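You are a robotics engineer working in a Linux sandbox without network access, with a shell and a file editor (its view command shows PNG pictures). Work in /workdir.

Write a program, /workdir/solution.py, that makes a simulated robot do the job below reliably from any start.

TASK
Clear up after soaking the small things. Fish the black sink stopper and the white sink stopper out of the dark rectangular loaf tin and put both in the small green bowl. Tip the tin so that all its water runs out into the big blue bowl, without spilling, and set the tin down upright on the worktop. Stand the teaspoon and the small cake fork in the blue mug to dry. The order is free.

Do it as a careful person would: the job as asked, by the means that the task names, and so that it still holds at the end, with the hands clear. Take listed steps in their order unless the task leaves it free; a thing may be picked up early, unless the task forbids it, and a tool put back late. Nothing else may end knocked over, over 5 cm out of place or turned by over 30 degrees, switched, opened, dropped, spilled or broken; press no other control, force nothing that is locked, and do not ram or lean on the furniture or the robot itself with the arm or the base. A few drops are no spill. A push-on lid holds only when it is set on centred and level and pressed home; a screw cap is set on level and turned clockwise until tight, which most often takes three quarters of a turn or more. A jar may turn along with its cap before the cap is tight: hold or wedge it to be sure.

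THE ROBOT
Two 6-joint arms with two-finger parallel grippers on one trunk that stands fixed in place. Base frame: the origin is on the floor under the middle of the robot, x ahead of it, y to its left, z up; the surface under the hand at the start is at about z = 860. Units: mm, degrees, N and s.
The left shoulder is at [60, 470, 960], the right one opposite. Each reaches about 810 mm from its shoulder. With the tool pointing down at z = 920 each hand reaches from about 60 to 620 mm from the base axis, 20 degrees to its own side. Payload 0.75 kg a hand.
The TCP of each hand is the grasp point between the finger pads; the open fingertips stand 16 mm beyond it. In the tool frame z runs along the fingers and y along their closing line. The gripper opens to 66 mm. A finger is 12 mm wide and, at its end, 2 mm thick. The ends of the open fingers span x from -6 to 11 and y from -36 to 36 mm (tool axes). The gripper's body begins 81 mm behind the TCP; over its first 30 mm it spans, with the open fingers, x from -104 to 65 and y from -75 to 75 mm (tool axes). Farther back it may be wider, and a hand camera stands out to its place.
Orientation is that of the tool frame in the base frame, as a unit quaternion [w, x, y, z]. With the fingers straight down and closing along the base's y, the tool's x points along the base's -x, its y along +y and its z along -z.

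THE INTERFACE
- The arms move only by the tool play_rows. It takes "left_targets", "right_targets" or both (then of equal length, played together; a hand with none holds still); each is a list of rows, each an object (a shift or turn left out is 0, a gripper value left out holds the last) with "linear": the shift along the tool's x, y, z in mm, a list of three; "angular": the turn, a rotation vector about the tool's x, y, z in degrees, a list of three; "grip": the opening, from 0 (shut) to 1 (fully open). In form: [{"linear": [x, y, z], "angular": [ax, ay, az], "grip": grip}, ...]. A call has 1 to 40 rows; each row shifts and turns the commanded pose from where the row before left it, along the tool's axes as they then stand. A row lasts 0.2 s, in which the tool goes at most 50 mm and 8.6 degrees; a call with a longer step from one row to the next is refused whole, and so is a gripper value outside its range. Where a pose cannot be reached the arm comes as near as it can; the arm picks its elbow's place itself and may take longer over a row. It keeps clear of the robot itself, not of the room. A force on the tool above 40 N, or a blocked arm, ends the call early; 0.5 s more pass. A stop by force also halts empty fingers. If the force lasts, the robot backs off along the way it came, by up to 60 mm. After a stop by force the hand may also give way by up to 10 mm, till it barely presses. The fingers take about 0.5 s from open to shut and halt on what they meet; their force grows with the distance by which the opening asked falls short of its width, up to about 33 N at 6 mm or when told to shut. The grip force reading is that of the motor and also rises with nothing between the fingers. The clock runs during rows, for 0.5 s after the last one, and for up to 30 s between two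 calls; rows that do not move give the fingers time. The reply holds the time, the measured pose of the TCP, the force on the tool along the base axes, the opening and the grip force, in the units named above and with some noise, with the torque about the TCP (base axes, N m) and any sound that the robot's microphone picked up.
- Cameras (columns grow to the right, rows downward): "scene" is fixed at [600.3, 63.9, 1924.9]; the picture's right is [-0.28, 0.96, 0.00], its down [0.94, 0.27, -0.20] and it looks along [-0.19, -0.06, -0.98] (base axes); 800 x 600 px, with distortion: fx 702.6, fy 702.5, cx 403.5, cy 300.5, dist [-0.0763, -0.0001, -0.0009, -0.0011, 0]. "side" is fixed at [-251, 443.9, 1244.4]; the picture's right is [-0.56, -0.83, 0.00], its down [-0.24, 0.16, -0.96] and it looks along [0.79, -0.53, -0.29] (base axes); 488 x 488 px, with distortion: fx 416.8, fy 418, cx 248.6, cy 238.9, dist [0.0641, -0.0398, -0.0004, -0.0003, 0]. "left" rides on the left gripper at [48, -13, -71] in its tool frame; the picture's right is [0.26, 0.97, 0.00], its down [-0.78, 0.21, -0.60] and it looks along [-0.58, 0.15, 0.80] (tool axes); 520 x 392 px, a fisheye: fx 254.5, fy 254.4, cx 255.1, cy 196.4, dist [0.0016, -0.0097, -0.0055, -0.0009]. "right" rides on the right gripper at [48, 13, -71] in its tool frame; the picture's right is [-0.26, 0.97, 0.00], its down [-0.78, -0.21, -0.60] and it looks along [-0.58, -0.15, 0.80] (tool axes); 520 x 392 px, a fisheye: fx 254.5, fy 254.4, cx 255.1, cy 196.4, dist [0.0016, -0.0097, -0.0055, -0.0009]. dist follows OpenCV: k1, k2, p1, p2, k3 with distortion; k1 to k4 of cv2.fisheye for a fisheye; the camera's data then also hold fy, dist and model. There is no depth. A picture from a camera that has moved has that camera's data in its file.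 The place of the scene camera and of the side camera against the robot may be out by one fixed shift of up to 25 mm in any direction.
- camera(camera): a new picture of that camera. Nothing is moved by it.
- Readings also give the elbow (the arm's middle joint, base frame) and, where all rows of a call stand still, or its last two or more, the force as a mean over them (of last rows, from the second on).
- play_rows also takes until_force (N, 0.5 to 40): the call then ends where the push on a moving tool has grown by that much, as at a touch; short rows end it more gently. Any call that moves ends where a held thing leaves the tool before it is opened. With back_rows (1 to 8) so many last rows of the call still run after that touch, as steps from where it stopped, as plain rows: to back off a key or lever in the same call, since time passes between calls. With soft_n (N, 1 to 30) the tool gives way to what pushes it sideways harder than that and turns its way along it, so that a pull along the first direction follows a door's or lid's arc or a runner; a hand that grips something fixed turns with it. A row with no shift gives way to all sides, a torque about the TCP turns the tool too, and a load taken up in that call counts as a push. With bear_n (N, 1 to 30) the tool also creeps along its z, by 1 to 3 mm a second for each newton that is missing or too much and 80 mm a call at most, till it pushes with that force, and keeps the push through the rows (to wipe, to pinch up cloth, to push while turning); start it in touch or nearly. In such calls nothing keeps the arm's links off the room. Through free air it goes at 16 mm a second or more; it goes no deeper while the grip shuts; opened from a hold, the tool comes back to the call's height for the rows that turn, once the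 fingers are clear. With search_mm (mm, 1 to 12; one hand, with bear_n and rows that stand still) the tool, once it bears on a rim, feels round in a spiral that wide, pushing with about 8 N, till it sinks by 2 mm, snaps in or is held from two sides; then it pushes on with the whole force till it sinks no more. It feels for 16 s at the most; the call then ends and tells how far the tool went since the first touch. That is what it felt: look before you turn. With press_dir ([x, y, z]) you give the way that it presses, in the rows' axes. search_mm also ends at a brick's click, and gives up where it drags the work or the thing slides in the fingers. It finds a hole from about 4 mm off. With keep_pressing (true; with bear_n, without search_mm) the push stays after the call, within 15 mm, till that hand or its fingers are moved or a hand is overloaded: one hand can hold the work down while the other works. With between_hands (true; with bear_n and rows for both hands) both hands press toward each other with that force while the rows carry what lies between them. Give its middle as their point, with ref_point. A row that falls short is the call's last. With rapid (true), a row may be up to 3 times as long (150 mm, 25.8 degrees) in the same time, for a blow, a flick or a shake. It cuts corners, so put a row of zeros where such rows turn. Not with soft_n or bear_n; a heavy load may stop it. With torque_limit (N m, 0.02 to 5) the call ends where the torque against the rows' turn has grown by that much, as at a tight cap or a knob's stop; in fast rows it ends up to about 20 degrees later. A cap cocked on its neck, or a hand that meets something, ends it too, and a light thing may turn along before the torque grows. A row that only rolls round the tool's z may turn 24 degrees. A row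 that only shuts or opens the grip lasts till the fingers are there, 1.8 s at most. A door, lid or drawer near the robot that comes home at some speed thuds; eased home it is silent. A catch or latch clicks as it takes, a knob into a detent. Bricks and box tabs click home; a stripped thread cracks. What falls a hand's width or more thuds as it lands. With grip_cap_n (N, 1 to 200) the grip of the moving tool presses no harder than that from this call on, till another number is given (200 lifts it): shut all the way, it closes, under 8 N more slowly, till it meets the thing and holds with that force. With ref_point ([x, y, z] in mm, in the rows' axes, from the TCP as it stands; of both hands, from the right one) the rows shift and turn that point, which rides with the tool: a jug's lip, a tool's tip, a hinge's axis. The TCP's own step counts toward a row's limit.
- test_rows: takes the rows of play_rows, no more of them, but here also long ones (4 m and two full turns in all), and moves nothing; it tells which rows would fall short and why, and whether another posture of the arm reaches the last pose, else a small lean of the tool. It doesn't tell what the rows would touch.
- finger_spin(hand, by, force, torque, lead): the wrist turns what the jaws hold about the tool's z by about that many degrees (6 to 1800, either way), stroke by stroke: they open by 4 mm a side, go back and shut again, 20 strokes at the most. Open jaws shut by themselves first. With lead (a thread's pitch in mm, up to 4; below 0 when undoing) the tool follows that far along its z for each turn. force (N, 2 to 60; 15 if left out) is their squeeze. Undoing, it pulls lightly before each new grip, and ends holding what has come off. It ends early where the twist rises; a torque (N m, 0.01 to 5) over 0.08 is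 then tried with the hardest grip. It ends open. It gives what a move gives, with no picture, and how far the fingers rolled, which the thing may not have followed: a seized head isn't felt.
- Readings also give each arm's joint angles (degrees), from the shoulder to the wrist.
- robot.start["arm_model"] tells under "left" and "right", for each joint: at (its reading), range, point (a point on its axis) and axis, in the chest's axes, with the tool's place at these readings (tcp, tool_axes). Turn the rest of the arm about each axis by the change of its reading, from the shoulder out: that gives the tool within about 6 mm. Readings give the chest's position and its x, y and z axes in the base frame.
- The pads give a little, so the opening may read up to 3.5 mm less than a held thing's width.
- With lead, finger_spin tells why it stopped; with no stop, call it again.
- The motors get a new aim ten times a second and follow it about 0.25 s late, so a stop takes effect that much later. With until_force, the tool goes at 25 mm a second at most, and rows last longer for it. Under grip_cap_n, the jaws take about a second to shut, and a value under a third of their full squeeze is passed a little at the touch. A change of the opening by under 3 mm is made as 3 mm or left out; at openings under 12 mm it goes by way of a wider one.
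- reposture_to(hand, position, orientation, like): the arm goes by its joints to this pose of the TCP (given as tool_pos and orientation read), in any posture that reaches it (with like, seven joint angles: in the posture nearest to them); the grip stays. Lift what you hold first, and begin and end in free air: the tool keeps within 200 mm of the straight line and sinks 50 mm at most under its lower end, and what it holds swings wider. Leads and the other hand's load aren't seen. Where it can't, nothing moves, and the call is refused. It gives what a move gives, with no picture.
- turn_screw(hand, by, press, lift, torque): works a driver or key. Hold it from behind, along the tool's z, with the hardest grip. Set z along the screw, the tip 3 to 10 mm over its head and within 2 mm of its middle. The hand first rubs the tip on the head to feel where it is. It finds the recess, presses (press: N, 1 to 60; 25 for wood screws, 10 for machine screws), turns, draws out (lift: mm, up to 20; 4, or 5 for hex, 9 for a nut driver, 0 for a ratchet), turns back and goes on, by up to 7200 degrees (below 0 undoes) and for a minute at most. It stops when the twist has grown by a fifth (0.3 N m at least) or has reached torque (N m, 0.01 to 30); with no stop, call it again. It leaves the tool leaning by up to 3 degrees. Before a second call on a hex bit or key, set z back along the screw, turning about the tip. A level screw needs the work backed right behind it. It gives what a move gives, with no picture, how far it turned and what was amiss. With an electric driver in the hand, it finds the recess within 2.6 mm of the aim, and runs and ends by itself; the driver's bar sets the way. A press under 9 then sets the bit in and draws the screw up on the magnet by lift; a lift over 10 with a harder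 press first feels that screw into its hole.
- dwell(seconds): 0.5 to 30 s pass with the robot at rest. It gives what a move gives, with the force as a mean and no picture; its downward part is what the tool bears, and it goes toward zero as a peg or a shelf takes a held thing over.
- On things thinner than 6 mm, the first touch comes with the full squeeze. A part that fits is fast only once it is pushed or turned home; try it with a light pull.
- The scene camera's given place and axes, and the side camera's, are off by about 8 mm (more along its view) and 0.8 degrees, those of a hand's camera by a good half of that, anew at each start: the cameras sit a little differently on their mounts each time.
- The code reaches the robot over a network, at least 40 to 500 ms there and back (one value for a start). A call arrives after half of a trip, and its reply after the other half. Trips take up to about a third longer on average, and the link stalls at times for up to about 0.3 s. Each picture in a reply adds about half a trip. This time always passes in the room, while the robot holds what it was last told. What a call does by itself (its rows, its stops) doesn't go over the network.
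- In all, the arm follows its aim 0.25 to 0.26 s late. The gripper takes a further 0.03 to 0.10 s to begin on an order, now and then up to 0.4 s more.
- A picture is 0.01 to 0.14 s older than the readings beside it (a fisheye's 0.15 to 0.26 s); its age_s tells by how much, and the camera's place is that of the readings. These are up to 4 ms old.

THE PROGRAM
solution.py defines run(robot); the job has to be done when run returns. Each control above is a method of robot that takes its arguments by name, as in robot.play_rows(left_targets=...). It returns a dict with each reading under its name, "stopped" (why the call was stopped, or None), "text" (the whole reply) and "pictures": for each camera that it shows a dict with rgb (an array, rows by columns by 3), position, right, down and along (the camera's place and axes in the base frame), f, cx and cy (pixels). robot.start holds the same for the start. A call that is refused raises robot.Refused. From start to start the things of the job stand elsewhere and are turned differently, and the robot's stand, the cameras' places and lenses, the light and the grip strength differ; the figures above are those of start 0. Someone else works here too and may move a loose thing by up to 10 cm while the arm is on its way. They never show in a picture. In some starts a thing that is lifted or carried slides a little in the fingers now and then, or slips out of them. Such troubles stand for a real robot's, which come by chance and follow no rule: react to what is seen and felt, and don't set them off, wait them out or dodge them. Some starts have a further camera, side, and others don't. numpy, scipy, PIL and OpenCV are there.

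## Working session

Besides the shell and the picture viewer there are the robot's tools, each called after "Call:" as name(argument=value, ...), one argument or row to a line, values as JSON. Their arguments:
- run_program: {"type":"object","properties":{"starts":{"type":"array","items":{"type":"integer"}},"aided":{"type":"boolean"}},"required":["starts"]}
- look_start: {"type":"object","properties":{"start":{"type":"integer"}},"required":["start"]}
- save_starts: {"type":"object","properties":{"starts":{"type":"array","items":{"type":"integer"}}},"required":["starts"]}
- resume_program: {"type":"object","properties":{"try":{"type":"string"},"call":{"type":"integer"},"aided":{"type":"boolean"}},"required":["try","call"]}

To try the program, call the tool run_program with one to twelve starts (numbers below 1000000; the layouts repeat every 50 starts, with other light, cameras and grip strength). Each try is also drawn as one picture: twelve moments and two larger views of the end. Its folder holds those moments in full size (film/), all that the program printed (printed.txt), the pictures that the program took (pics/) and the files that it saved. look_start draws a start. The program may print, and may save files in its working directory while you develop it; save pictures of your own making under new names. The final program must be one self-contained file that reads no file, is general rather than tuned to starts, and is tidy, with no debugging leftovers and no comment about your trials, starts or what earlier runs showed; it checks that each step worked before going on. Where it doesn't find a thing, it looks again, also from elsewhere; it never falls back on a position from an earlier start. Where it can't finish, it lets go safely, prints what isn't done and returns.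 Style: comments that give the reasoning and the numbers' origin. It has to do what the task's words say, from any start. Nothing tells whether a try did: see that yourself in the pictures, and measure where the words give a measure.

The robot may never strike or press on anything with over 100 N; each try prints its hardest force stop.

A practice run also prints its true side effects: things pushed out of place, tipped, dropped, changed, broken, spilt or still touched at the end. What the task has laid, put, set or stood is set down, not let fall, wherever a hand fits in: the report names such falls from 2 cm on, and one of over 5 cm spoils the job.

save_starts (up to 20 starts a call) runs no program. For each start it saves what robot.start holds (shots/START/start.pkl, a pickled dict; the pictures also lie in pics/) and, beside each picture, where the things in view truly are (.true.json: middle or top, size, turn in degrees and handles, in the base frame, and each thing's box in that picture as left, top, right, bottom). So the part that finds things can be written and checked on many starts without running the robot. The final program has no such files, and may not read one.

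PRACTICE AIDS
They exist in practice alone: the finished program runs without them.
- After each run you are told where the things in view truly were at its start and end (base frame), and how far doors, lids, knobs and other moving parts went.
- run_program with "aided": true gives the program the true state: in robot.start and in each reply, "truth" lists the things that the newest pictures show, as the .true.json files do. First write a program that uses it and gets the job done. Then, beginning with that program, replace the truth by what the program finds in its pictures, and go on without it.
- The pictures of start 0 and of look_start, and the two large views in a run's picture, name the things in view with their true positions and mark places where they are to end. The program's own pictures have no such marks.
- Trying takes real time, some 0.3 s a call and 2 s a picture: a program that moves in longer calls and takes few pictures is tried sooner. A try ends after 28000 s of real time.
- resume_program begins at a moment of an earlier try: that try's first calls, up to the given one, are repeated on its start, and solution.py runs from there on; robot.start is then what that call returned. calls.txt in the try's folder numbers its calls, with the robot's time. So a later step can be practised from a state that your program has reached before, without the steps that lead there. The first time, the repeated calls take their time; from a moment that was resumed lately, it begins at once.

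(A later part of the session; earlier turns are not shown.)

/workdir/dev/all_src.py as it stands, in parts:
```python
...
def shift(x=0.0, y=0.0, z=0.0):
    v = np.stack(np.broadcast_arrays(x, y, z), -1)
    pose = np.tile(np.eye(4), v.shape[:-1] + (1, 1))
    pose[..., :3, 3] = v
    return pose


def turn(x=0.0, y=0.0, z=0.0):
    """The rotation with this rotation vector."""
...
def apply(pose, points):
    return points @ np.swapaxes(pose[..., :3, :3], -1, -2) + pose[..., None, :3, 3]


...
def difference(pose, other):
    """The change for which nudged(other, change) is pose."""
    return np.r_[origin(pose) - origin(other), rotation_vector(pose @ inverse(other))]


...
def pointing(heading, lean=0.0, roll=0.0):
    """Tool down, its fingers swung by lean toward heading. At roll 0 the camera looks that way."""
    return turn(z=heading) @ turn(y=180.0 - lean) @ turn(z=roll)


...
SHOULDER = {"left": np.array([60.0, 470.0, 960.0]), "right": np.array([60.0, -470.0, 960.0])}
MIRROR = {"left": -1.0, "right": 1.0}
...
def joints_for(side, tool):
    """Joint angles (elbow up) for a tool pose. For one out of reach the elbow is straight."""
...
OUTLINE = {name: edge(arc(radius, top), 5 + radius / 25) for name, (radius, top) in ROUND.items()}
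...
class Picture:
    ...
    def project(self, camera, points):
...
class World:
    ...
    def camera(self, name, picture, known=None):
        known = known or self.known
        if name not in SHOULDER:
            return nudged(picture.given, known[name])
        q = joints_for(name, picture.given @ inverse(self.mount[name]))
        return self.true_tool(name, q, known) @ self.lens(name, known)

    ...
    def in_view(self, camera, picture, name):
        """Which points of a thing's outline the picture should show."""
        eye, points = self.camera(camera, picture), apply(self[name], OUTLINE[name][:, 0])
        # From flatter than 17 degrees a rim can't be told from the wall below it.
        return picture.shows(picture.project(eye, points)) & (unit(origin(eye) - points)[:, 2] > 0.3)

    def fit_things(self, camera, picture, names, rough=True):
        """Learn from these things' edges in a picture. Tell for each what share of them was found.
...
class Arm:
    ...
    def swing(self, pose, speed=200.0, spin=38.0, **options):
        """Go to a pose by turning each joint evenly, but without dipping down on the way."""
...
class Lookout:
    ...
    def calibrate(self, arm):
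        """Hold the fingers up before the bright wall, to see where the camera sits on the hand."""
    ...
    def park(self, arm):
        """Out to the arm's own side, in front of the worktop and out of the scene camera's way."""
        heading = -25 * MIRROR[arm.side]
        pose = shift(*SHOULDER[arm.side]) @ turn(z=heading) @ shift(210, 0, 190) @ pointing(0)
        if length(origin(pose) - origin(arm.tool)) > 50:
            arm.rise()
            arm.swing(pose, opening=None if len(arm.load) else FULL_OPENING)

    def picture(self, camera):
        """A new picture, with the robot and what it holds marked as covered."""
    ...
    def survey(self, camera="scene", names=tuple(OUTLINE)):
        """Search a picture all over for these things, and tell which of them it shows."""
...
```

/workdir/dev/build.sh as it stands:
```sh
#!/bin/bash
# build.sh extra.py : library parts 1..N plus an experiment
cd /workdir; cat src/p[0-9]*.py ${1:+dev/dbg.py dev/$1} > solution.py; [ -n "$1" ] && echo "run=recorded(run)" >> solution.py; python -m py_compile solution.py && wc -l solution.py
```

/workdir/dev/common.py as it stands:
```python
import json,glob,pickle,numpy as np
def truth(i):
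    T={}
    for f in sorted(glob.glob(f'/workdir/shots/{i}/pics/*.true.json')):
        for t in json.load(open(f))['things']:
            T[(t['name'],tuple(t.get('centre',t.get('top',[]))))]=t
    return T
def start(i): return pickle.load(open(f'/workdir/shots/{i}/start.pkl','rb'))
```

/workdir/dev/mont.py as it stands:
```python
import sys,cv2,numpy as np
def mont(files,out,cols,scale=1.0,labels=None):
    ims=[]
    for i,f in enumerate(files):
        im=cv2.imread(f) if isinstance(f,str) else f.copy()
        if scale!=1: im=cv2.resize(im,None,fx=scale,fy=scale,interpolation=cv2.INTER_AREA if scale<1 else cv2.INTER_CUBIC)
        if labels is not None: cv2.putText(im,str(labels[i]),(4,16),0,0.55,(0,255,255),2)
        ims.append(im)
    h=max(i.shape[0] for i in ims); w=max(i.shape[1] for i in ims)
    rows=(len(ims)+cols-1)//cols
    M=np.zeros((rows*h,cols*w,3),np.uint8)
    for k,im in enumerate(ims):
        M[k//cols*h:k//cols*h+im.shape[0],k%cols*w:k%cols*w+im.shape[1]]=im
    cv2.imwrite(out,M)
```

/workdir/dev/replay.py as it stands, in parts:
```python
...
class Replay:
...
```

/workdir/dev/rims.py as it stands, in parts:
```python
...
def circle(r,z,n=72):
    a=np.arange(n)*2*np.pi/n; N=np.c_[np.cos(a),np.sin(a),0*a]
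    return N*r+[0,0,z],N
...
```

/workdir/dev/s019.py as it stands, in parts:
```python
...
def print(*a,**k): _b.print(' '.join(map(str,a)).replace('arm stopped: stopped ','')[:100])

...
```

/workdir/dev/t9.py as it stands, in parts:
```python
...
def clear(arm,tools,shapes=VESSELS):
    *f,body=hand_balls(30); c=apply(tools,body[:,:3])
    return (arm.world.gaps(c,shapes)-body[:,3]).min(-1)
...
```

```bash
cd /workdir/dev; cat why.py; cat dbg.py; cat replay.py; cat tr.py; cat calls.py
```

```text
"""why.py RUN CALL : replay up to the call and draw the last two pictures with masks and the believed outlines"""
import sys,cv2,numpy as np,glob
import replay as R
from mont import mont
def why(run,stop,last=2,crop=True):
    g=R.load(); g['print']=lambda *a,**k:None; shots=[]; L=g['Lookout']; orig=L.picture
    def pic(s,camera,*a,**k):
        p=orig(s,camera,*a,**k); shots.append((s.robot.i,camera,p,s,g['copy'].deepcopy(s.world))); del shots[:-last]; return p
    L.picture=pic
    g,fr=R.replay(run,stop,g); ims=[]; lab=[]
    for i,cam,p,K,W in shots:
        im=(255*(p.rgb[...,::-1]/255.)**.7*(0.6+0.4*p.clear[...,None])).astype('uint8'); im=cv2.resize(im,None,fx=2,fy=2,interpolation=cv2.INTER_CUBIC)
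        for n in W.lying:
            px=p.project(W.camera(cam,p),g['apply'](W[n],g['OUTLINE'][n][:,0])); v=W.in_view(cam,p,n)
            for (x,y),ok in zip(px,v):
                if abs(x)<2000 and abs(y)<2000: cv2.circle(im,(int(2*x+.5),int(2*y+.5)),1,(0,255,0) if ok else (0,0,255),-1)
        if cam=='scene' and crop:
            c=p.project(W.camera(cam,p),np.array([[*W.known[crop][:2],930.]]) if isinstance(crop,str) else np.array([[520,0,900.]]))[0]*2
            x=int(np.clip(c[0]-400,0,800)); y=int(np.clip(c[1]-300,0,600)); im=im[y:y+600,x:x+800]
        else: im=cv2.resize(im,(800,600),interpolation=cv2.INTER_AREA)
        ims.append(im); lab.append(f'{run} {i} {cam}')
    return ims,lab,g,fr
if __name__=='__main__':
    A=sys.argv[1:]; ims=[]; lab=[]
    for a in A:
        r,s,n,*c=a.split(','); i,l,_,_=why(r,int(s),int(n),c[0] if c else True); ims+=i; lab+=l
    mont([cv2.resize(i,None,fx=.75,fy=.75,interpolation=cv2.INTER_AREA) for i in ims],'/workdir/dev/z.png',2 if len(ims)<5 else 3,1,lab)
np.set_printoptions(precision=1, suppress=True, linewidth=200)
import pickle as _pickle, sys as _sys
class Recorder:
    def __init__(s,robot): s.robot=robot; s.start=robot.start; s.Refused=robot.Refused; s.log=[('start',{},robot.start)]; s.meta=[None]
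    def __getattr__(s,name):
        def call(**kw):
            r=getattr(s.robot,name)(**kw); s.log.append((name,kw,r))
            f=_sys._getframe(1); st=[]; arm=None
            while f and f.f_code.co_name!='recorded_run':
                st.append('%s:%d'%(f.f_code.co_name,f.f_lineno)); f=f.f_back
            s.meta.append(st[::-1])
            return r
        return call
def recorded(fn):
    def recorded_run(robot):
        if type(robot).__name__=='Replay': return fn(robot)
        r=Recorder(robot)
        try: return fn(r)
        finally:
            _pickle.dump(r.log,open('rec.pkl','wb')); _pickle.dump(r.meta,open('meta.pkl','wb'))
    return recorded_run
import builtins as _b
def print(*a,**k): _b.print(' '.join(map(str,a)).replace('arm stopped: stopped ','')[:100])
import sys,glob,pickle
class End(Exception): pass
class Replay:
    replay=True
    class Refused(Exception): pass
    def __init__(s,run,stop=10**9):
        s.log=pickle.load(open(f'/workdir/runs/{run}/rec.pkl','rb')); s.start=s.log[0][2]; s.i=0; s.stop=stop
    def __getattr__(s,name):
        def call(**kw):
            s.i+=1
            if s.i>=len(s.log) or s.i>s.stop: raise End('end')
            while name!='camera' and s.log[s.i][0]=='camera': print('skip',s.i); s.i+=1
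            n,k,r=s.log[s.i]
            if name=='camera' and k.get('camera')!=kw['camera']:
                print('reuse at',s.i); j=s.i
                while s.log[j][0]=='camera' and s.log[j][1]['camera']!=kw['camera']: j+=1
                if s.log[j][0]=='camera': s.i=j; return s.log[j][2]
                s.i-=1; return [x[2] for x in s.log[:s.i+1] if x[0]=='camera' and x[1]['camera']==kw['camera']][-1]
            if n!=name or k.get('camera')!=kw.get('camera'): raise End(f'diverged at {s.i}: {n} vs {name}')
            return r
        return call
def load():
    g={}; exec(compile(open('/workdir/solution.py').read(),'/workdir/solution.py','exec'),g); return g
def replay(run,stop=10**9,g=None):
    g=g or load()
    try: g['run'](Replay(run,stop))
    except Exception as e:
        print('ended:',type(e).__name__,e); tb=e.__traceback__; fr={}
        while tb: fr[tb.tb_frame.f_code.co_name]=tb.tb_frame.f_locals; tb=tb.tb_next
        return g,fr
    return g,None
"""tr.py RUN a b : trace searches and fits between these calls"""
import sys,numpy as np,replay as R
np.set_printoptions(precision=2,suppress=True,linewidth=200)
def trace(run,a,b):
    g=R.load(); g['print']=lambda *a,**k:None; st={}
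    L=g['Lookout']; oi=L.__init__
    def init(s,robot): oi(s,robot); st['K']=s
    L.__init__=init
    on=lambda:a<=st['K'].robot.i<=b
    P=g['Picture']; os_=P.search
    def search(s,cam,name,*x,**k):
        m=os_(s,cam,name,*x,**k)
        if on(): print(st['K'].robot.i,'search',name,m[:2].round(2).tolist())
        return m
    P.search=search
    E=g['Estimate']; of=E.fitted
    def fitted(s,p,draw,names,*x,**k):
        r,f=of(s,p,draw,names,*x,**k)
        if on(): print(st['K'].robot.i,'  fit',[n for n in names if isinstance(n,str)],len(f),f.mean().round(2))
        return r,f
    E.fitted=fitted
    return R.replay(run,b,g),st
if __name__=='__main__': trace(sys.argv[1],int(sys.argv[2]),int(sys.argv[3]))
from lib import *
def load(run):
    d=f'/workdir/runs/{run}'; return pickle.load(open(d+'/rec.pkl','rb')),pickle.load(open(d+'/meta.pkl','rb'))
def where(m): return '>'.join(x.split(':')[0][:9]+(':'+x.split(':')[1] if k==0 else '') for k,x in enumerate([x for x in m if x.split(':')[0] not in('run','play','follow','<lambda>','picture','persist')]))
if __name__=='__main__':
  L,M=load(sys.argv[1]); a,b=int(sys.argv[2]),int(sys.argv[3]); name=sys.argv[4] if len(sys.argv)>4 else '###'
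  cmd={s:read_pose(L[0][2],s) for s in SHOULDER}
  for i,(n,k,r) in enumerate(L):
    t=['%s y%d t%s'%(np.array(t['centre']).astype(int),t['yaw'],t.get('tilt')) for t in (r.get('truth') or []) if name in t['name'] and 'centre' in t]
    if n!='play_rows':
        if a<=i<=b and len(sys.argv)>5: print(i,k.get('camera',n),*t)
        continue
    for s in SHOULDER:
        if s+'_targets' not in k: continue
        for row in k[s+'_targets']: cmd[s]=cmd[s]@shift(*row.get('linear',[0,0,0]))@turn(*row.get('angular',[0,0,0]))
        R=read_pose(r,s); I=lambda v:str(np.round(v).astype(int).tolist()).replace(' ','')
        if a<=i<=b: print(i,where(M[i]),'t%.0f'%r['t'],'n%d'%len(k[s+'_targets']),I(origin(R)),'lag',I(difference(R,cmd[s])),'q',I(joints_for(s,R)),'w',r[s+'_grip_width'],'F',I(r[s+'_contact_force']),*t,(r['stopped'] or '')[:70])
        if r['stopped']: cmd[s]=R
```

```bash
cd /workdir/dev; cat t9.py fake.py lib.py; ls; sed -n 1,200p ../runs/019_start5/printed.txt
```

```text
from fake import *
import time
def clear(arm,tools,shapes=VESSELS):
    *f,body=hand_balls(30); c=apply(tools,body[:,:3])
    return (arm.world.gaps(c,shapes)-body[:,3]).min(-1)
for i in eval(sys.argv[1]):
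    K,T=fake(i); out=[]; t0=time.time()
    def pick(plan):
        P={s:plan(a) for s,a in K.arms.items()}; s=min(P,key=lambda s:P[s].cost); return K.arms[s],P[s]
    for n in CUTLERY:
        arm,p=pick(lambda a:plan_cutlery(a,n,n=='fork')); g=p.option
        if g is None: out.append(n+' NOWAY'); continue
        r=K.world['mug']@plan_cutlery_release(arm,g,n=='fork').option; z=g[:3,2]
        out.append(f"{n[0]} {arm.side[0]} {p.cost:.1f} l{np.degrees(np.arcsin(z[0])):.0f} s{np.degrees(np.arctan2(z[1],-z[2])):.0f} r{int(g[0,0]>0)} c{clear(arm,K.world[n]@g):.0f} rel{clear(arm,r):.0f}/{clear(arm,r,MUG_HANDLE):.0f}")
    for n in STOPPERS:
        arm,p=pick(lambda a:plan_stopper(a,n)); out.append(f"{arm.side[0]} {p.cost:.1f}")
    arm,p=pick(plan_tin); w=plan_pour(arm,p.option,shift(z=125)@K.world['tin']).option
    out.append(f"tin {p.cost:.1f} {np.r_[w[0],w[2],length(w[3:]-T['big bowl'][:2])].round()}")
    print(i,*out,'%.0fs'%(time.time()-t0),sep=' | ')
from lib import *
class Rb: pass
def fake(i,T=None):
    r=Rb(); r.start=start(i); K=Lookout(r)
    T=T or truth(i)
    if 'plate' not in T: T['plate']=T['tin']*[1,1,0]+[135,-540,0]
    if 'mug' not in T: T['mug']=T['tin']*[1,1,0]+[20,-390,0]
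    for n,v in T.items(): K.world.note(n,v)
    return K,T
import glob,sys
src=''.join(open(f).read() for f in sorted(glob.glob('/workdir/src/p[0-9]*.py')))
exec(compile(src,'src','exec'))
open('/workdir/dev/all_src.py','w').write(src)
from common import truth as _truth,start
from mont import mont
import pickle
np.set_printoptions(precision=1, suppress=True, linewidth=200)
def tdict(things):
    T={}; st=sorted([t for t in things if t['name']=='sink stopper'],key=lambda t:t['centre'][0])
    for t in things:
        n={'serving bowl':'big bowl','cereal bowl':'small bowl','blue mug':'mug','loaf tin':'tin','teaspoon':'spoon','cake fork':'fork','side plate':'plate'}.get(t['name'])
        if n: T[n]=np.r_[t.get('centre',t.get('top'))[:2],t['yaw']-90*(n=='fork') if n in PERIOD else 0]
    if len(st)==2:
        for n,t in zip(STOPPERS,st): T[n]=np.r_[t['centre'][:2],0]
    return T
def truth(i): return tdict(_truth(i).values())
all_src.py
base.py
build.sh
calls.py
common.py
cut.py
dbg.py
e1.py
e2.py
e3.py
e4.py
e5.py
exp1.py
exp2.py
fake.py
fing.pkl
fing.py
fing2.py
fing3.pkl
fing3.py
inhand.py
jo.pkl
jo.py
jo2.py
kin.py
lib.py
m.py
m0.png
m1.png
m2.png
m3.png
mkset.py
mont.py
none.py
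replay.py
rims.py
s019.py
scenes.pkl
sub.py
t1.py
t10.py
t11.py
t12.py
t13.pkl
t13.py
t2.py
t3.py
t4.py
t5.py
t6.py
t7.py
t8.py
t9.py
tr.py
truth.txt
viewlog.py
vp.py
why.py
z.png
zz.py
black stopper: there is no way to reach into the small bowl
spoon: it has slipped out of the right hand
spoon: the spoon isn't where it was
spoon: there is no way to take the spoon
spoon: the spoon isn't where it was
spoon: the spoon isn't where it was
spoon: there is no way to take the spoon
Not done: ['spoon']
```

```bash
cd /workdir/dev; python why.py 019_start5,136,1 019_start5,138,1 019_start5,150,1 019_start5,153,1 2>&1 | tail -8; python calls.py 019_start5 130 156 teaspoon x
```

```text
reuse at 152
reuse at 152
reuse at 152
reuse at 152
reuse at 152
reuse at 152
reuse at 152
reuse at 152
130 attempt:1255>empty_tin>set_tin_d>glide t249 n8 [542,359,952] lag [1,-1,-12,-1,2,0] q [10,13,99,13,42,3] w 44.1 F [15,-3,-2] [ 445 -141  867] y-82 t0 
131 attempt:1257>withdraw>park>rise>glide t252 n9 [541,363,1058] lag [2,0,-17,-1,2,0] q [9,9,84,10,62,8] w 44.1 F [1,0,-8] [ 445 -141  867] y-82 t0 
132 attempt:1257>withdraw>park>swing t255 n13 [249,563,1148] lag [4,7,-5,-1,0,0] q [-27,-24,97,0,110,-5] w 65.9 F [9,3,6] [ 445 -141  867] y-82 t0 
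133 scene [ 445 -141  867] y-82 t0
134 scene [ 445 -141  867] y-82 t0
135 attempt:1255>stand_cut>size_up>swing t270 n18 [419,-118,1051] lag [1,-4,-2,-1,0,0] q [44,20,65,2,82,125] w 65.9 F [-15,-15,-8] [ 445 -141  867] y-82 t0 
136 right [ 445 -141  867] y-82 t0
137 attempt:1255>stand_cut>size_up>swing t272 n5 [424,-140,1051] lag [0,0,-4,-1,0,0] q [40,21,63,6,87,120] w 65.9 F [-16,-11,-8] [ 445 -141  867] y-82 t0 
138 right [ 445 -141  867] y-82 t0
139 attempt:1255>stand_cut>close_in>glide t276 n11 [427,-108,966] lag [-1,-2,-3,0,0,0] q [48,34,59,-7,88,128] w 30.0 F [-17,-20,-8] [ 445 -141  867] y-82 t0 
140 right [ 445 -141  867] y-82 t0
141 attempt:1255>stand_cut>close_in>glide t278 n8 [434,-105,926] lag [1,-1,-1,-1,0,0] q [47,36,61,-8,83,129] w 30.0 F [-9,-9,0] [ 445 -141  867] y-82 t0 
142 right [ 445 -141  867] y-82 t0
143 attempt:1255>stand_cut>close_in>glide t281 n7 [434,-105,893] lag [2,0,2,0,-1,0] q [47,38,65,-8,78,130] w 30.0 F [2,3,6] [ 445 -141  867] y-82 t0 
144 right [ 445 -141  867] y-82 t0
145 attempt:1255>stand_cut>touch_dow>glide t284 n7 [434,-106,878] lag [2,0,6,0,-1,0] q [47,39,66,-8,77,131] w 30.0 F [-2,-2,9] [ 445 -141  867] y-82 t0 
146 attempt:1255>stand_cut>touch_dow t285 n1 [434,-106,879] lag [0,0,0,0,0,0] q [47,39,66,-8,77,131] w 30.0 F [-10,-10,2] [ 445 -141  867] y-82 t0 
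147 attempt:1255>stand_cut>take_hold>grip t286 n2 [434,-107,878] lag [0,0,0,0,0,0] q [47,39,66,-8,77,131] w 6.9 F [-10,-10,1] [ 443 -142  867] y-83 t2 
148 attempt:1255>stand_cut>bring>rise>glide t290 n13 [400,-136,1040] lag [3,4,-18,-2,1,0] q [48,27,55,-8,101,127] w 6.9 F [19,20,7] [ 409 -172 1030] y-84 t4 
149 attempt:1255>stand_cut>bring>swing t298 n39 [565,-92,1096] lag [5,4,-25,-2,1,0] q [48,26,69,-61,45,-105] w 6.9 F [15,18,3] [ 565  -79 1063] y169 t80 
150 right [ 565  -79 1063] y169 t80
151 scene [ 565  -79 1063] y169 t80
152 attempt:1255>stand_cut>bring>close_in>glide t301 n7 [563,-94,1069] lag [2,2,-12,-1,1,0] q [48,26,75,-68,42,-96] w 6.9 F [10,11,2] [ 564  -79 1036] y165 t81 
153 right [ 564  -79 1036] y165 t81
154 scene [ 564  -79 1036] y165 t81
155 attempt:1255>stand_cut>bring>close_in>glide t304 n8 [561,-99,1031] lag [0,1,3,0,0,0] q [48,27,82,-79,40,-80] w 0.0 F [-3,-4,-2] [617 -98 867] y153 t13 stopped in row 8 (right hand): the held thing left the tool; the comma
156 withdraw:1004>park>rise>glide t307 n7 [563,-94,1084] lag [3,3,-20,-1,1,0] q [48,25,73,-66,43,-98] w 0.0 F [1,-2,-9] [617 -98 867] y153 t13 
```

View /workdir/dev/z.png

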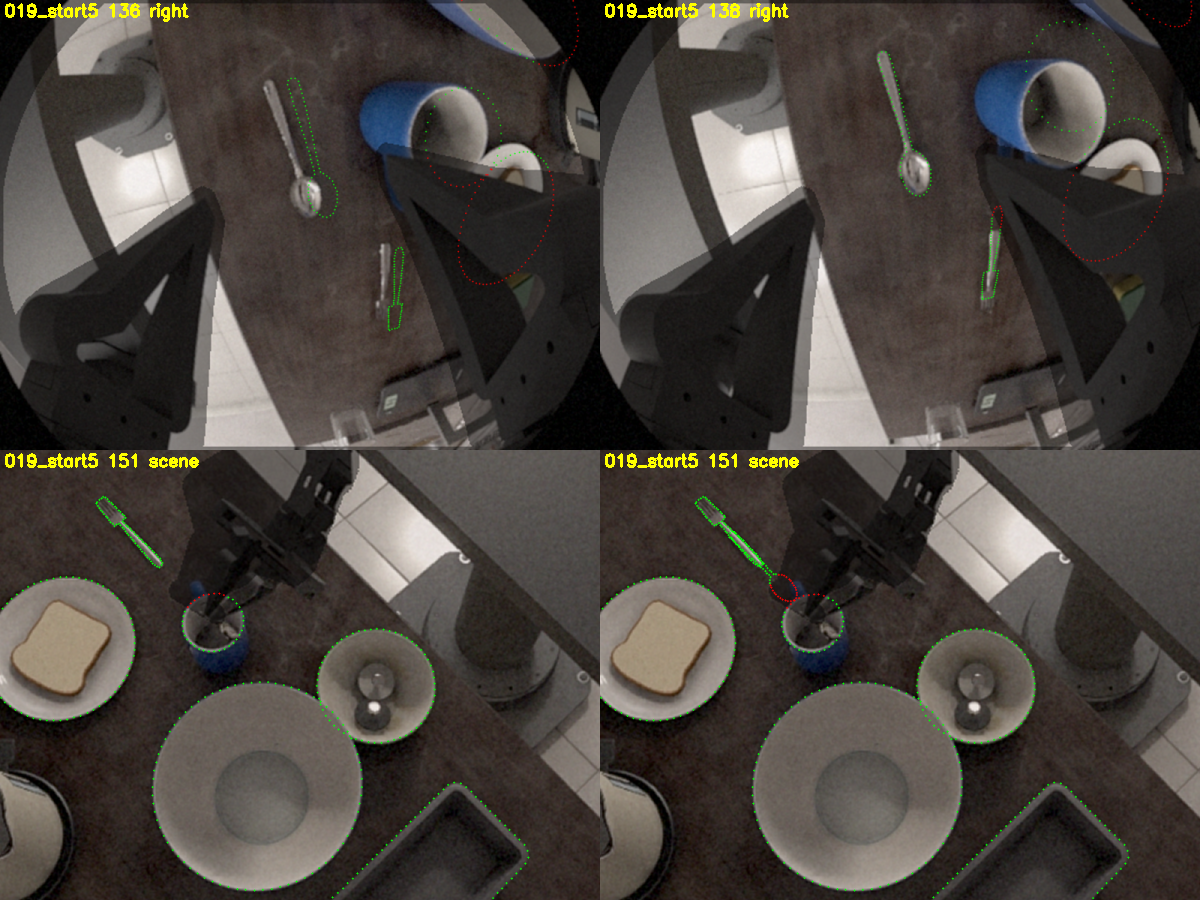

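```bash
cd /workdir/dev; cat > e6.py <<'EOF'
def run(robot):
    K=Lookout(robot)
    for arm in K.arms.values():
        K.calibrate(arm); K.park(arm)
    K.survey()
    for side,arm in K.arms.items():
        s=MIRROR[side]
        for heading,gaze,lean in ((30,0,-15),(0,55,-15),(65,-55,-15),(55,10,-10),(5,-5,-15),(40,-10,10)):
            arm.swing(shift(*SHOULDER[side])@turn(z=s*heading)@shift(300,0,150)@pointing(s*gaze,lean),rest=1)
            K.picture(side)
        K.park(arm)
EOF
./build.sh e6.py; python - <<'EOF'
from lib import *
for side in ['left']:
    s=MIRROR[side]
    for heading,gaze,lean in ((30,0,-15),(0,55,-15),(65,-55,-15),(55,10,-10),(5,-5,-15),(40,-10,10)):
        print(joints_for(side,shift(*SHOULDER[side])@turn(z=s*heading)@shift(300,0,150)@pointing(s*gaze,lean)))
EOF
```

```text
1317 solution.py
[ 30.   -1.   82.9   0.  113.1   0. ]
[  7.3  -4.7  87.2 -11.6 107.4 -50.2]
[ 57.7  -4.7  87.2  11.6 107.4  50.2]
[ 56.   -4.3  86.   -1.6 108.2  -9.3]
[  4.3  -1.   83.    1.2 113.    4.6]
[ 41.3 -17.1  99.   -2.   88.4  11.2]
```

Call:
run_program(
  starts=[5,11,7,13,14,15],
  aided=true,
)

```text
start 5: the program ran to its end; ended at 66 s after 33 calls; force stops 0; side effects: none; picture: runs/021_start5/film.png
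truly, at the start (base frame, mm): sink stopper middle [530.0, 280.0, 877.0], turned -90.0 degrees; cereal bowl middle [450.0, 70.0, 894.0], turned -90.0 degrees; sink stopper middle [630.0, 280.0, 877.0], turned -90.0 degrees; loaf tin middle [580.0, 280.0, 895.0], turned 0.0 degrees; serving bowl middle [645.0, 70.0, 910.0], turned -90.0 degrees; dark worktop top [710.0, 50.0, 860.0], turned -90.0 degrees; teaspoon middle [445.0, -141.0, 867.0], turned -82.0 degrees; blue mug top [553.0, -124.0, 867.0], turned -107.0 degrees; cake fork middle [540.0, -339.0, 863.0], turned 0.0 degrees; tumbler middle [480.0, -700.0, 906.0], turned -90.0 degrees
truly, at the end (base frame, mm): sink stopper middle [530.0, 280.0, 877.0], turned -90.0 degrees; cereal bowl middle [450.0, 70.0, 894.0], turned -90.0 degrees; sink stopper middle [630.0, 280.0, 877.0], turned -90.0 degrees; loaf tin middle [580.0, 280.0, 895.0], turned 0.0 degrees; serving bowl middle [645.0, 70.0, 910.0], turned -90.0 degrees; dark worktop top [710.0, 50.0, 860.0], turned -90.0 degrees; teaspoon middle [445.0, -141.0, 867.0], turned -82.0 degrees; blue mug top [553.0, -124.0, 867.0], turned -107.0 degrees; cake fork middle [540.0, -339.0, 863.0], turned 0.0 degrees; tumbler middle [480.0, -700.0, 906.0], turned -90.0 degrees
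truly, parts that move: toaster browning dial turns from 0 (shut) to 250 (open) degrees: 100 at the start, 100 to 100 on the way, 100 at the end; kitchen scale tare button slides from 0 (shut) to 2 (open) mm: -0 at the start, -0 to -0 on the way, -0 at the end

start 11: the program ran to its end; ended at 62 s after 33 calls; force stops 0; side effects: none; picture: runs/021_start11/film.png
truly, at the start (base frame, mm): sink stopper middle [480.0, 280.0, 877.0], turned -90.0 degrees; cereal bowl middle [367.0, -17.0, 894.0], turned -11.0 degrees; sink stopper middle [580.0, 280.0, 877.0], turned -90.0 degrees; loaf tin middle [530.0, 280.0, 895.0], turned 0.0 degrees; serving bowl middle [595.0, 70.0, 910.0], turned -90.0 degrees; dark worktop top [660.0, 50.0, 860.0], turned -90.0 degrees; teaspoon middle [385.0, -184.0, 867.0], turned 46.0 degrees; blue mug top [550.0, -110.0, 867.0], turned 0.0 degrees; cake fork middle [490.0, -339.0, 863.0], turned 0.0 degrees; tumbler middle [430.0, -700.0, 906.0], turned -90.0 degrees; kitchen scale tare button middle [524.0, -735.0, 879.0], slid to -0.0 (shut 0.0, open 2.0)
truly, at the end (base frame, mm): sink stopper middle [480.0, 280.0, 877.0], turned -90.0 degrees; cereal bowl middle [367.0, -17.0, 894.0], turned -11.0 degrees; sink stopper middle [580.0, 280.0, 877.0], turned -90.0 degrees; loaf tin middle [530.0, 280.0, 895.0], turned 0.0 degrees; serving bowl middle [595.0, 70.0, 910.0], turned -90.0 degrees; dark worktop top [660.0, 50.0, 860.0], turned -90.0 degrees; teaspoon middle [385.0, -184.0, 867.0], turned 46.0 degrees; blue mug top [550.0, -110.0, 867.0], turned 0.0 degrees; cake fork middle [490.0, -339.0, 863.0], turned 0.0 degrees; tumbler middle [430.0, -700.0, 906.0], turned -90.0 degrees;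 kitchen scale tare button middle [524.0, -735.0, 879.0], slid to -0.0 (shut 0.0, open 2.0)
truly, parts that move: kitchen scale tare button slides from 0 (shut) to 2 (open) mm: -0 at the start, -0 to -0 on the way, -0 at the end; toaster browning dial turns from 0 (shut) to 250 (open) degrees: 100 at the start, 100 to 100 on the way, 100 at the end; toaster cancel button slides from 0 (shut) to 2 (open) mm: -0 at the start, -0 to -0 on the way, -0 at the end

start 7: the program ran to its end; ended at 68 s after 33 calls; force stops 0; side effects: none; picture: runs/021_start7/film.png
truly, at the start (base frame, mm): sink stopper middle [480.0, 380.0, 877.0], turned -90.0 degrees; cereal bowl middle [379.0, 118.0, 894.0], turned -180.0 degrees; sink stopper middle [580.0, 380.0, 877.0], turned -90.0 degrees; loaf tin middle [530.0, 380.0, 895.0], turned 0.0 degrees; serving bowl middle [595.0, 170.0, 910.0], turned -90.0 degrees; dark worktop top [660.0, 150.0, 860.0], turned -90.0 degrees; teaspoon middle [402.0, -164.0, 867.0], turned 43.0 degrees; blue mug top [494.0, -30.0, 867.0], turned 171.0 degrees; cake fork middle [490.0, -239.0, 863.0], turned 0.0 degrees; tumbler middle [430.0, -600.0, 906.0], turned -90.0 degrees; kitchen scale middle [610.0, -580.0, 869.0], turned -90.0 degrees; mug middle [476.0, -27.0, 907.0], turned 171.0 degrees
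truly, at the end (base frame, mm): sink stopper middle [480.0, 380.0, 877.0], turned -90.0 degrees; cereal bowl middle [379.0, 118.0, 894.0], turned -180.0 degrees; sink stopper middle [580.0, 380.0, 877.0], turned -90.0 degrees; loaf tin middle [530.0, 380.0, 895.0], turned 0.0 degrees; serving bowl middle [595.0, 170.0, 910.0], turned -90.0 degrees; dark worktop top [660.0, 150.0, 860.0], turned -90.0 degrees; teaspoon middle [402.0, -164.0, 867.0], turned 43.0 degrees; blue mug top [494.0, -30.0, 867.0], turned 171.0 degrees; cake fork middle [490.0, -239.0, 863.0], turned 0.0 degrees; tumbler middle [430.0, -600.0, 906.0], turned -90.0 degrees; kitchen scale middle [610.0, -580.0, 869.0], turned -90.0 degrees
truly, parts that move: kitchen scale tare button slides from 0 (shut) to 2 (open) mm: -0 at the start, -0 to -0 on the way, -0 at the end; top drawer slides from 0 (shut) to 595 (open) mm: 0 at the start, 0 to 0 on the way, 0 at the end

start 13: the program ran to its end; ended at 60 s after 33 calls; force stops 0; side effects: none; picture: runs/021_start13/film.png
truly, at the start (base frame, mm): sink stopper middle [480.0, 380.0, 877.0], turned -90.0 degrees; cereal bowl middle [355.0, 191.0, 894.0], turned -16.0 degrees; sink stopper middle [580.0, 380.0, 877.0], turned -90.0 degrees; loaf tin middle [530.0, 380.0, 895.0], turned 0.0 degrees; serving bowl middle [595.0, 170.0, 910.0], turned -90.0 degrees; dark worktop top [660.0, 150.0, 860.0], turned -90.0 degrees; teaspoon middle [411.0, -75.0, 867.0], turned 30.0 degrees; blue mug top [550.0, -10.0, 867.0], turned 0.0 degrees; cake fork middle [490.0, -239.0, 863.0], turned 0.0 degrees; tumbler middle [430.0, -600.0, 906.0], turned -90.0 degrees; kitchen scale tare button middle [524.0, -635.0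, 879.0], slid to -0.0 (shut 0.0, open 2.0); kitchen scale middle [610.0, -580.0, 869.0], turned -90.0 degrees
truly, at the end (base frame, mm): sink stopper middle [480.0, 380.0, 877.0], turned -90.0 degrees; cereal bowl middle [355.0, 191.0, 894.0], turned -16.0 degrees; sink stopper middle [580.0, 380.0, 877.0], turned -90.0 degrees; loaf tin middle [530.0, 380.0, 895.0], turned 0.0 degrees; serving bowl middle [595.0, 170.0, 910.0], turned -90.0 degrees; dark worktop top [660.0, 150.0, 860.0], turned -90.0 degrees; teaspoon middle [411.0, -75.0, 867.0], turned 30.0 degrees; blue mug top [550.0, -10.0, 867.0], turned 0.0 degrees; cake fork middle [490.0, -239.0, 863.0], turned 0.0 degrees; tumbler middle [430.0, -600.0, 906.0], turned -90.0 degrees; kitchen scale tare button middle [524.0, -635.0, 879.0], slid to -0.0 (shut 0.0, open 2.0); kitchen scale middle [610.0, -580.0, 869.0], turned -90.0 degrees
truly, parts that move: kitchen scale tare button slides from 0 (shut) to 2 (open) mm: -0 at the start, -0 to -0 on the way, -0 at the end

start 14: the program ran to its end; ended at 62 s after 33 calls; force stops 0; side effects: none; picture: runs/021_start14/film.png
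truly, at the start (base frame, mm): sink stopper middle [530.0, 280.0, 877.0], turned -90.0 degrees; cereal bowl middle [450.0, 70.0, 894.0], turned -90.0 degrees; sink stopper middle [630.0, 280.0, 877.0], turned -90.0 degrees; loaf tin middle [580.0, 280.0, 895.0], turned 0.0 degrees; serving bowl middle [645.0, 70.0, 910.0], turned -90.0 degrees; dark worktop top [710.0, 50.0, 860.0], turned -90.0 degrees; teaspoon middle [409.0, -182.0, 867.0], turned 107.0 degrees; blue mug top [600.0, -110.0, 867.0], turned 0.0 degrees; cake fork middle [540.0, -339.0, 863.0], turned 0.0 degrees; tumbler middle [480.0, -700.0, 906.0], turned -90.0 degrees
truly, at the end (base frame, mm): sink stopper middle [530.0, 280.0, 877.0], turned -90.0 degrees; cereal bowl middle [450.0, 70.0, 894.0], turned -90.0 degrees; sink stopper middle [630.0, 280.0, 877.0], turned -90.0 degrees; loaf tin middle [580.0, 280.0, 895.0], turned 0.0 degrees; serving bowl middle [645.0, 70.0, 910.0], turned -90.0 degrees; dark worktop top [710.0, 50.0, 860.0], turned -90.0 degrees; teaspoon middle [409.0, -182.0, 867.0], turned 107.0 degrees; blue mug top [600.0, -110.0, 867.0], turned 0.0 degrees; cake fork middle [540.0, -339.0, 863.0], turned 0.0 degrees; tumbler middle [480.0, -700.0, 906.0], turned -90.0 degrees
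truly, parts that move: toaster browning dial turns from 0 (shut) to 250 (open) degrees: 100 at the start, 100 to 100 on the way, 100 at the end; kitchen scale tare button slides from 0 (shut) to 2 (open) mm: -0 at the start, -0 to -0 on the way, -0 at the end

start 15: the program ran to its end; ended at 61 s after 33 calls; force stops 0; side effects: none; picture: runs/021_start15/film.png
truly, at the start (base frame, mm): sink stopper middle [480.0, 380.0, 877.0], turned -90.0 degrees; cereal bowl middle [356.0, 133.0, 894.0], turned 76.0 degrees; sink stopper middle [580.0, 380.0, 877.0], turned -90.0 degrees; loaf tin middle [530.0, 380.0, 895.0], turned 0.0 degrees; serving bowl middle [595.0, 170.0, 910.0], turned -90.0 degrees; dark worktop top [660.0, 150.0, 860.0], turned -90.0 degrees; teaspoon middle [403.0, -25.0, 867.0], turned 38.0 degrees; blue mug top [550.0, -10.0, 867.0], turned 0.0 degrees; cake fork middle [490.0, -239.0, 863.0], turned 0.0 degrees; tumbler middle [430.0, -600.0, 906.0], turned -90.0 degrees; kitchen scale tare button middle [524.0, -635.0, 879.0], slid to -0.0 (shut 0.0, open 2.0); kitchen scale middle [610.0, -580.0, 869.0], turned -90.0 degrees
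truly, at the end (base frame, mm): sink stopper middle [480.0, 380.0, 877.0], turned -90.0 degrees; cereal bowl middle [356.0, 133.0, 894.0], turned 76.0 degrees; sink stopper middle [580.0, 380.0, 877.0], turned -90.0 degrees; loaf tin middle [530.0, 380.0, 895.0], turned 0.0 degrees; serving bowl middle [595.0, 170.0, 910.0], turned -90.0 degrees; dark worktop top [660.0, 150.0, 860.0], turned -90.0 degrees; teaspoon middle [403.0, -25.0, 867.0], turned 38.0 degrees; blue mug top [550.0, -10.0, 867.0], turned 0.0 degrees; cake fork middle [490.0, -239.0, 863.0], turned 0.0 degrees; tumbler middle [430.0, -600.0, 906.0], turned -90.0 degrees; kitchen scale tare button middle [524.0, -635.0, 879.0], slid to -0.0 (shut 0.0, open 2.0)
truly, parts that move: kitchen scale tare button slides from 0 (shut) to 2 (open) mm: -0 at the start, -0 to -0 on the way, -0 at the end; top drawer slides from 0 (shut) to 595 (open) mm: 0 at the start, 0 to 0 on the way, 0 at the end
```

```bash
cd /workdir/dev; cat > t14.py <<'EOF'
"""offline: look-round fits on the 021 recordings"""
from lib import *
import replay as R, cv2
def draw(W,cam,p):
    im=(255*(p.rgb[...,::-1]/255.)**.7*(0.6+0.4*p.clear[...,None])).astype('uint8').copy()
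    for n in W.lying:
        px=p.project(W.camera(cam,p),apply(W[n],OUTLINE[n][:,0])); v=W.in_view(cam,p,n)
        for (x,y),ok in zip(px,v):
            if abs(x)<2000 and abs(y)<2000: cv2.circle(im,(int(x+.5),int(y+.5)),1,(0,255,0) if ok else (0,0,255),-1)
    return im
POSES=((30,0,-15),(0,55,-15),(65,-55,-15),(55,10,-10),(5,-5,-15),(40,-10,10))
def go(run,show=False):
    K=Lookout(R.Replay(run)); ims=[]
    for arm in K.arms.values():
        K.calibrate(arm); K.park(arm)
    K.survey()
    for side,arm in K.arms.items():
        s=MIRROR[side]
        for heading,gaze,lean in POSES:
            arm.swing(shift(*SHOULDER[side])@turn(z=s*heading)@shift(300,0,150)@pointing(s*gaze,lean),rest=1)
            p=K.picture(side); b=K.world.camera(side,p)
            n={k:int(K.world.in_view(side,p,k).sum()) for k in K.world.lying}
            sh=K.world.fit_things(side,p,K.world.lying)
            print(side[0],difference(K.world.camera(side,p),b),' '.join('%s:%d/%.2f'%(k[:5],n[k],v) for k,v in sh.items()))
            ims.append(draw(K.world,side,p))
        print('   ',K.world.known[side,'joints'])
        K.park(arm)
    if show: mont(ims,'/workdir/dev/z.png',4,.7)
if __name__=='__main__':
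    for i,r in enumerate(sys.argv[1:]): print(r); go(r,i==0)
EOF
cat mont.py; python t14.py 021_start5 021_start11 021_start7
```

```text
import sys,cv2,numpy as np
def mont(files,out,cols,scale=1.0,labels=None):
    ims=[]
    for i,f in enumerate(files):
        im=cv2.imread(f) if isinstance(f,str) else f.copy()
        if scale!=1: im=cv2.resize(im,None,fx=scale,fy=scale,interpolation=cv2.INTER_AREA if scale<1 else cv2.INTER_CUBIC)
        if labels is not None: cv2.putText(im,str(labels[i]),(4,16),0,0.55,(0,255,255),2)
        ims.append(im)
    h=max(i.shape[0] for i in ims); w=max(i.shape[1] for i in ims)
    rows=(len(ims)+cols-1)//cols
    M=np.zeros((rows*h,cols*w,3),np.uint8)
    for k,im in enumerate(ims):
        M[k//cols*h:k//cols*h+im.shape[0],k%cols*w:k%cols*w+im.shape[1]]=im
    cv2.imwrite(out,M)
021_start5
l [ 2.4 -1.1 -1.8 -1.2 -1.1  2.5] big b:72/0.78 black:39/0.87 plate:25/0.48 small:24/0.79 tin:91/0.99 white:30/1.00
l [ 2.1 -1.5 -0.4  0.1  0.  -0. ] big b:53/0.83 black:39/0.77 mug:25/0.72 plate:46/0.22 small:26/1.00 tin:91/0.96 white:30/0.93
l [ 0.5  1.6 -0.7 -0.1 -0.1  0.2] big b:50/0.90 black:39/0.54 small:41/1.00 tin:91/1.00 white:30/0.90
l [ 0.   1.9 -2.5 -0.2 -0.2 -0.2] big b:27/0.93 fork:78/0.91 mug:37/0.65 plate:70/0.90 small:44/1.00 spoon:77/0.77
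l [ 0.  0.  0.  0. -0.  0.] 
l [-0.7 -0.9  0.1 -0.2  0.   0.1] big b:78/0.87 black:34/0.50 plate:24/1.00 small:28/1.00 tin:52/1.00 white:30/0.90
    [-0.6 -0.4  0.7  0.9 -2.   2.2]
r [-1.9  8.2 -0.5 -4.4 -1.8 -2.1] big b:28/0.75 fork:68/1.00 mug:37/0.97 plate:70/1.00 spoon:44/0.52
r [-2.9 -0.   2.3 -0.6  0.1 -0. ] fork:78/0.95 mug:37/1.00 plate:70/1.00
r [ 4.5  2.2 -1.7  0.3  0.3 -0.2] big b:31/1.00 fork:78/0.97 mug:37/1.00 plate:70/1.00 spoon:77/0.71
r [-0.2  0.2 -1.7  0.1  0.1 -0. ] big b:55/1.00 black:39/0.36 fork:64/0.98 small:58/1.00 spoon:60/0.70 tin:65/0.72 white:30/0.23
r [-0.6 -0.1  0.5  0.3  0.1 -0.2] spoon:45/0.98
r [-0.3 -0.7  0.6 -0.2 -0.1  0.2] big b:36/0.89 fork:41/0.95 mug:37/0.97 plate:54/1.00 spoon:46/0.98
    [ 1.   0.2 -0.  -3.9  0.4  2.6]
021_start11
l [ 4.4  2.  -1.8  1.7  0.1  2.9] big b:57/0.77 black:39/0.97 tin:91/1.00 white:30/1.00
l [-2.2 -6.1  1.7 -0.2 -0.2  0.4] big b:29/0.97 black:39/0.95 tin:88/0.98 white:30/1.00
l [-0.4  1.9 -1.1  0.   0.2  0. ] big b:36/0.86 black:39/0.62 tin:91/1.00 white:30/0.77
l [ 0.4  0.4 -1.2 -0.2  0.   0.1] big b:37/0.92 fork:78/0.94 mug:37/0.54 plate:63/0.81 small:58/0.97 spoon:77/0.53 tin:37/1.00
l [ 0.  0.  0.  0. -0.  0.] 
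l [ 0.8 -0.5  0.7 -0.2  0.1  0.1] big b:56/0.96 black:39/0.85 tin:63/1.00 white:30/0.93
    [-0.  -0.   0.4 -0.4  0.7  3.4]
r [-1.8  6.9 -1.9  1.9  0.7  3.7] big b:32/1.00 fork:73/0.77 mug:37/1.00 plate:70/0.87
r [-0.  -3.8 -1.7 -0.1  0.2  0.7] big b:40/0.85 fork:78/0.97 mug:37/0.97 plate:61/0.97 spoon:41/0.93 white:30/0.13
r [ 1.1 -2.5  1.3  0.1 -0.1  0.1] big b:27/0.96 fork:44/1.00 mug:37/0.89 plate:70/1.00 small:25/1.00 spoon:77/0.95
r [-0.7 -0.3 -0.5  0.2 -0.2 -0.1] big b:46/1.00 black:39/0.26 fork:78/0.99 plate:25/1.00 small:58/0.97 spoon:26/1.00 tin:83/0.60 white:30/0.20
r [-1.8 -0.5  1.9  0.   0.3 -0.2] fork:47/0.94 plate:33/1.00 spoon:45/0.87
r [ 0.2  0.6  1.  -0.1 -0.2  0. ] big b:49/1.00 fork:54/0.96 mug:37/0.95 plate:40/0.97 spoon:77/0.97
    [-0.1 -0.3  0.5  1.  -0.8 -4.3]
021_start7
l [-3.3 -1.4  0.3 -2.6  2.   1.7] big b:78/0.99 black:30/1.00 fork:78/0.26 plate:24/1.00 tin:49/0.94 white:20/1.00
l [-1.7 -1.2 -0.3  0.1  0.1  0.2] big b:78/0.87 black:39/0.97 fork:78/0.44 mug:16/0.81 plate:70/0.66 tin:72/0.99 white:30/1.00
l [-0.2  1.4  2.  -0.2 -0.1 -0.2] big b:46/1.00 black:33/0.61 fork:78/0.33 small:42/0.98 tin:51/0.96 white:30/0.87
l [ 0.7  1.9 -0.  -0.4 -0.   0. ] black:39/0.82 fork:78/0.33 mug:37/0.73 plate:70/0.91 small:46/1.00 spoon:77/0.73 tin:66/1.00 white:30/0.93
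l [ 0.1 -0.  -0.6  0.4  0.4 -0. ] black:39/0.97 tin:57/0.98 white:30/1.00
l [ 0.4 -0.2  0.  -0.3 -0.1  0. ] big b:78/0.96 fork:33/0.24 plate:32/1.00 small:38/0.97 tin:45/0.89
    [-0.9 -0.8  0.8  3.5  0.5  1.5]
r [-6.1 -1.3  6.   0.8  0.1  3.5] plate:70/1.00
r [ 1.7 -2.5  0.1 -0.8 -0.4  0.8] mug:37/0.86 plate:70/1.00 spoon:45/0.96 white:30/0.13
r [ 3.6  9.2 -4.5  0.8  0.6 -1.3] big b:24/0.92 mug:37/0.97 plate:70/1.00 spoon:77/0.92
r [-1.4 -0.3 -3.   0.4  0.1 -0.3] big b:61/1.00 black:39/0.03 fork:78/0.38 mug:34/0.94 small:58/0.98 spoon:66/0.88 tin:62/0.60 white:30/0.17
r [-0.9  0.4  0.4 -0.1  0.3 -0.3] spoon:56/0.91
r [-1.   0.2 -0.4  0.  -0.2 -0. ] big b:24/1.00 mug:24/1.00 plate:70/1.00 spoon:77/0.99
    [ 0.6 -0.1  0.3 -0.  -1.6 -2.9]
```

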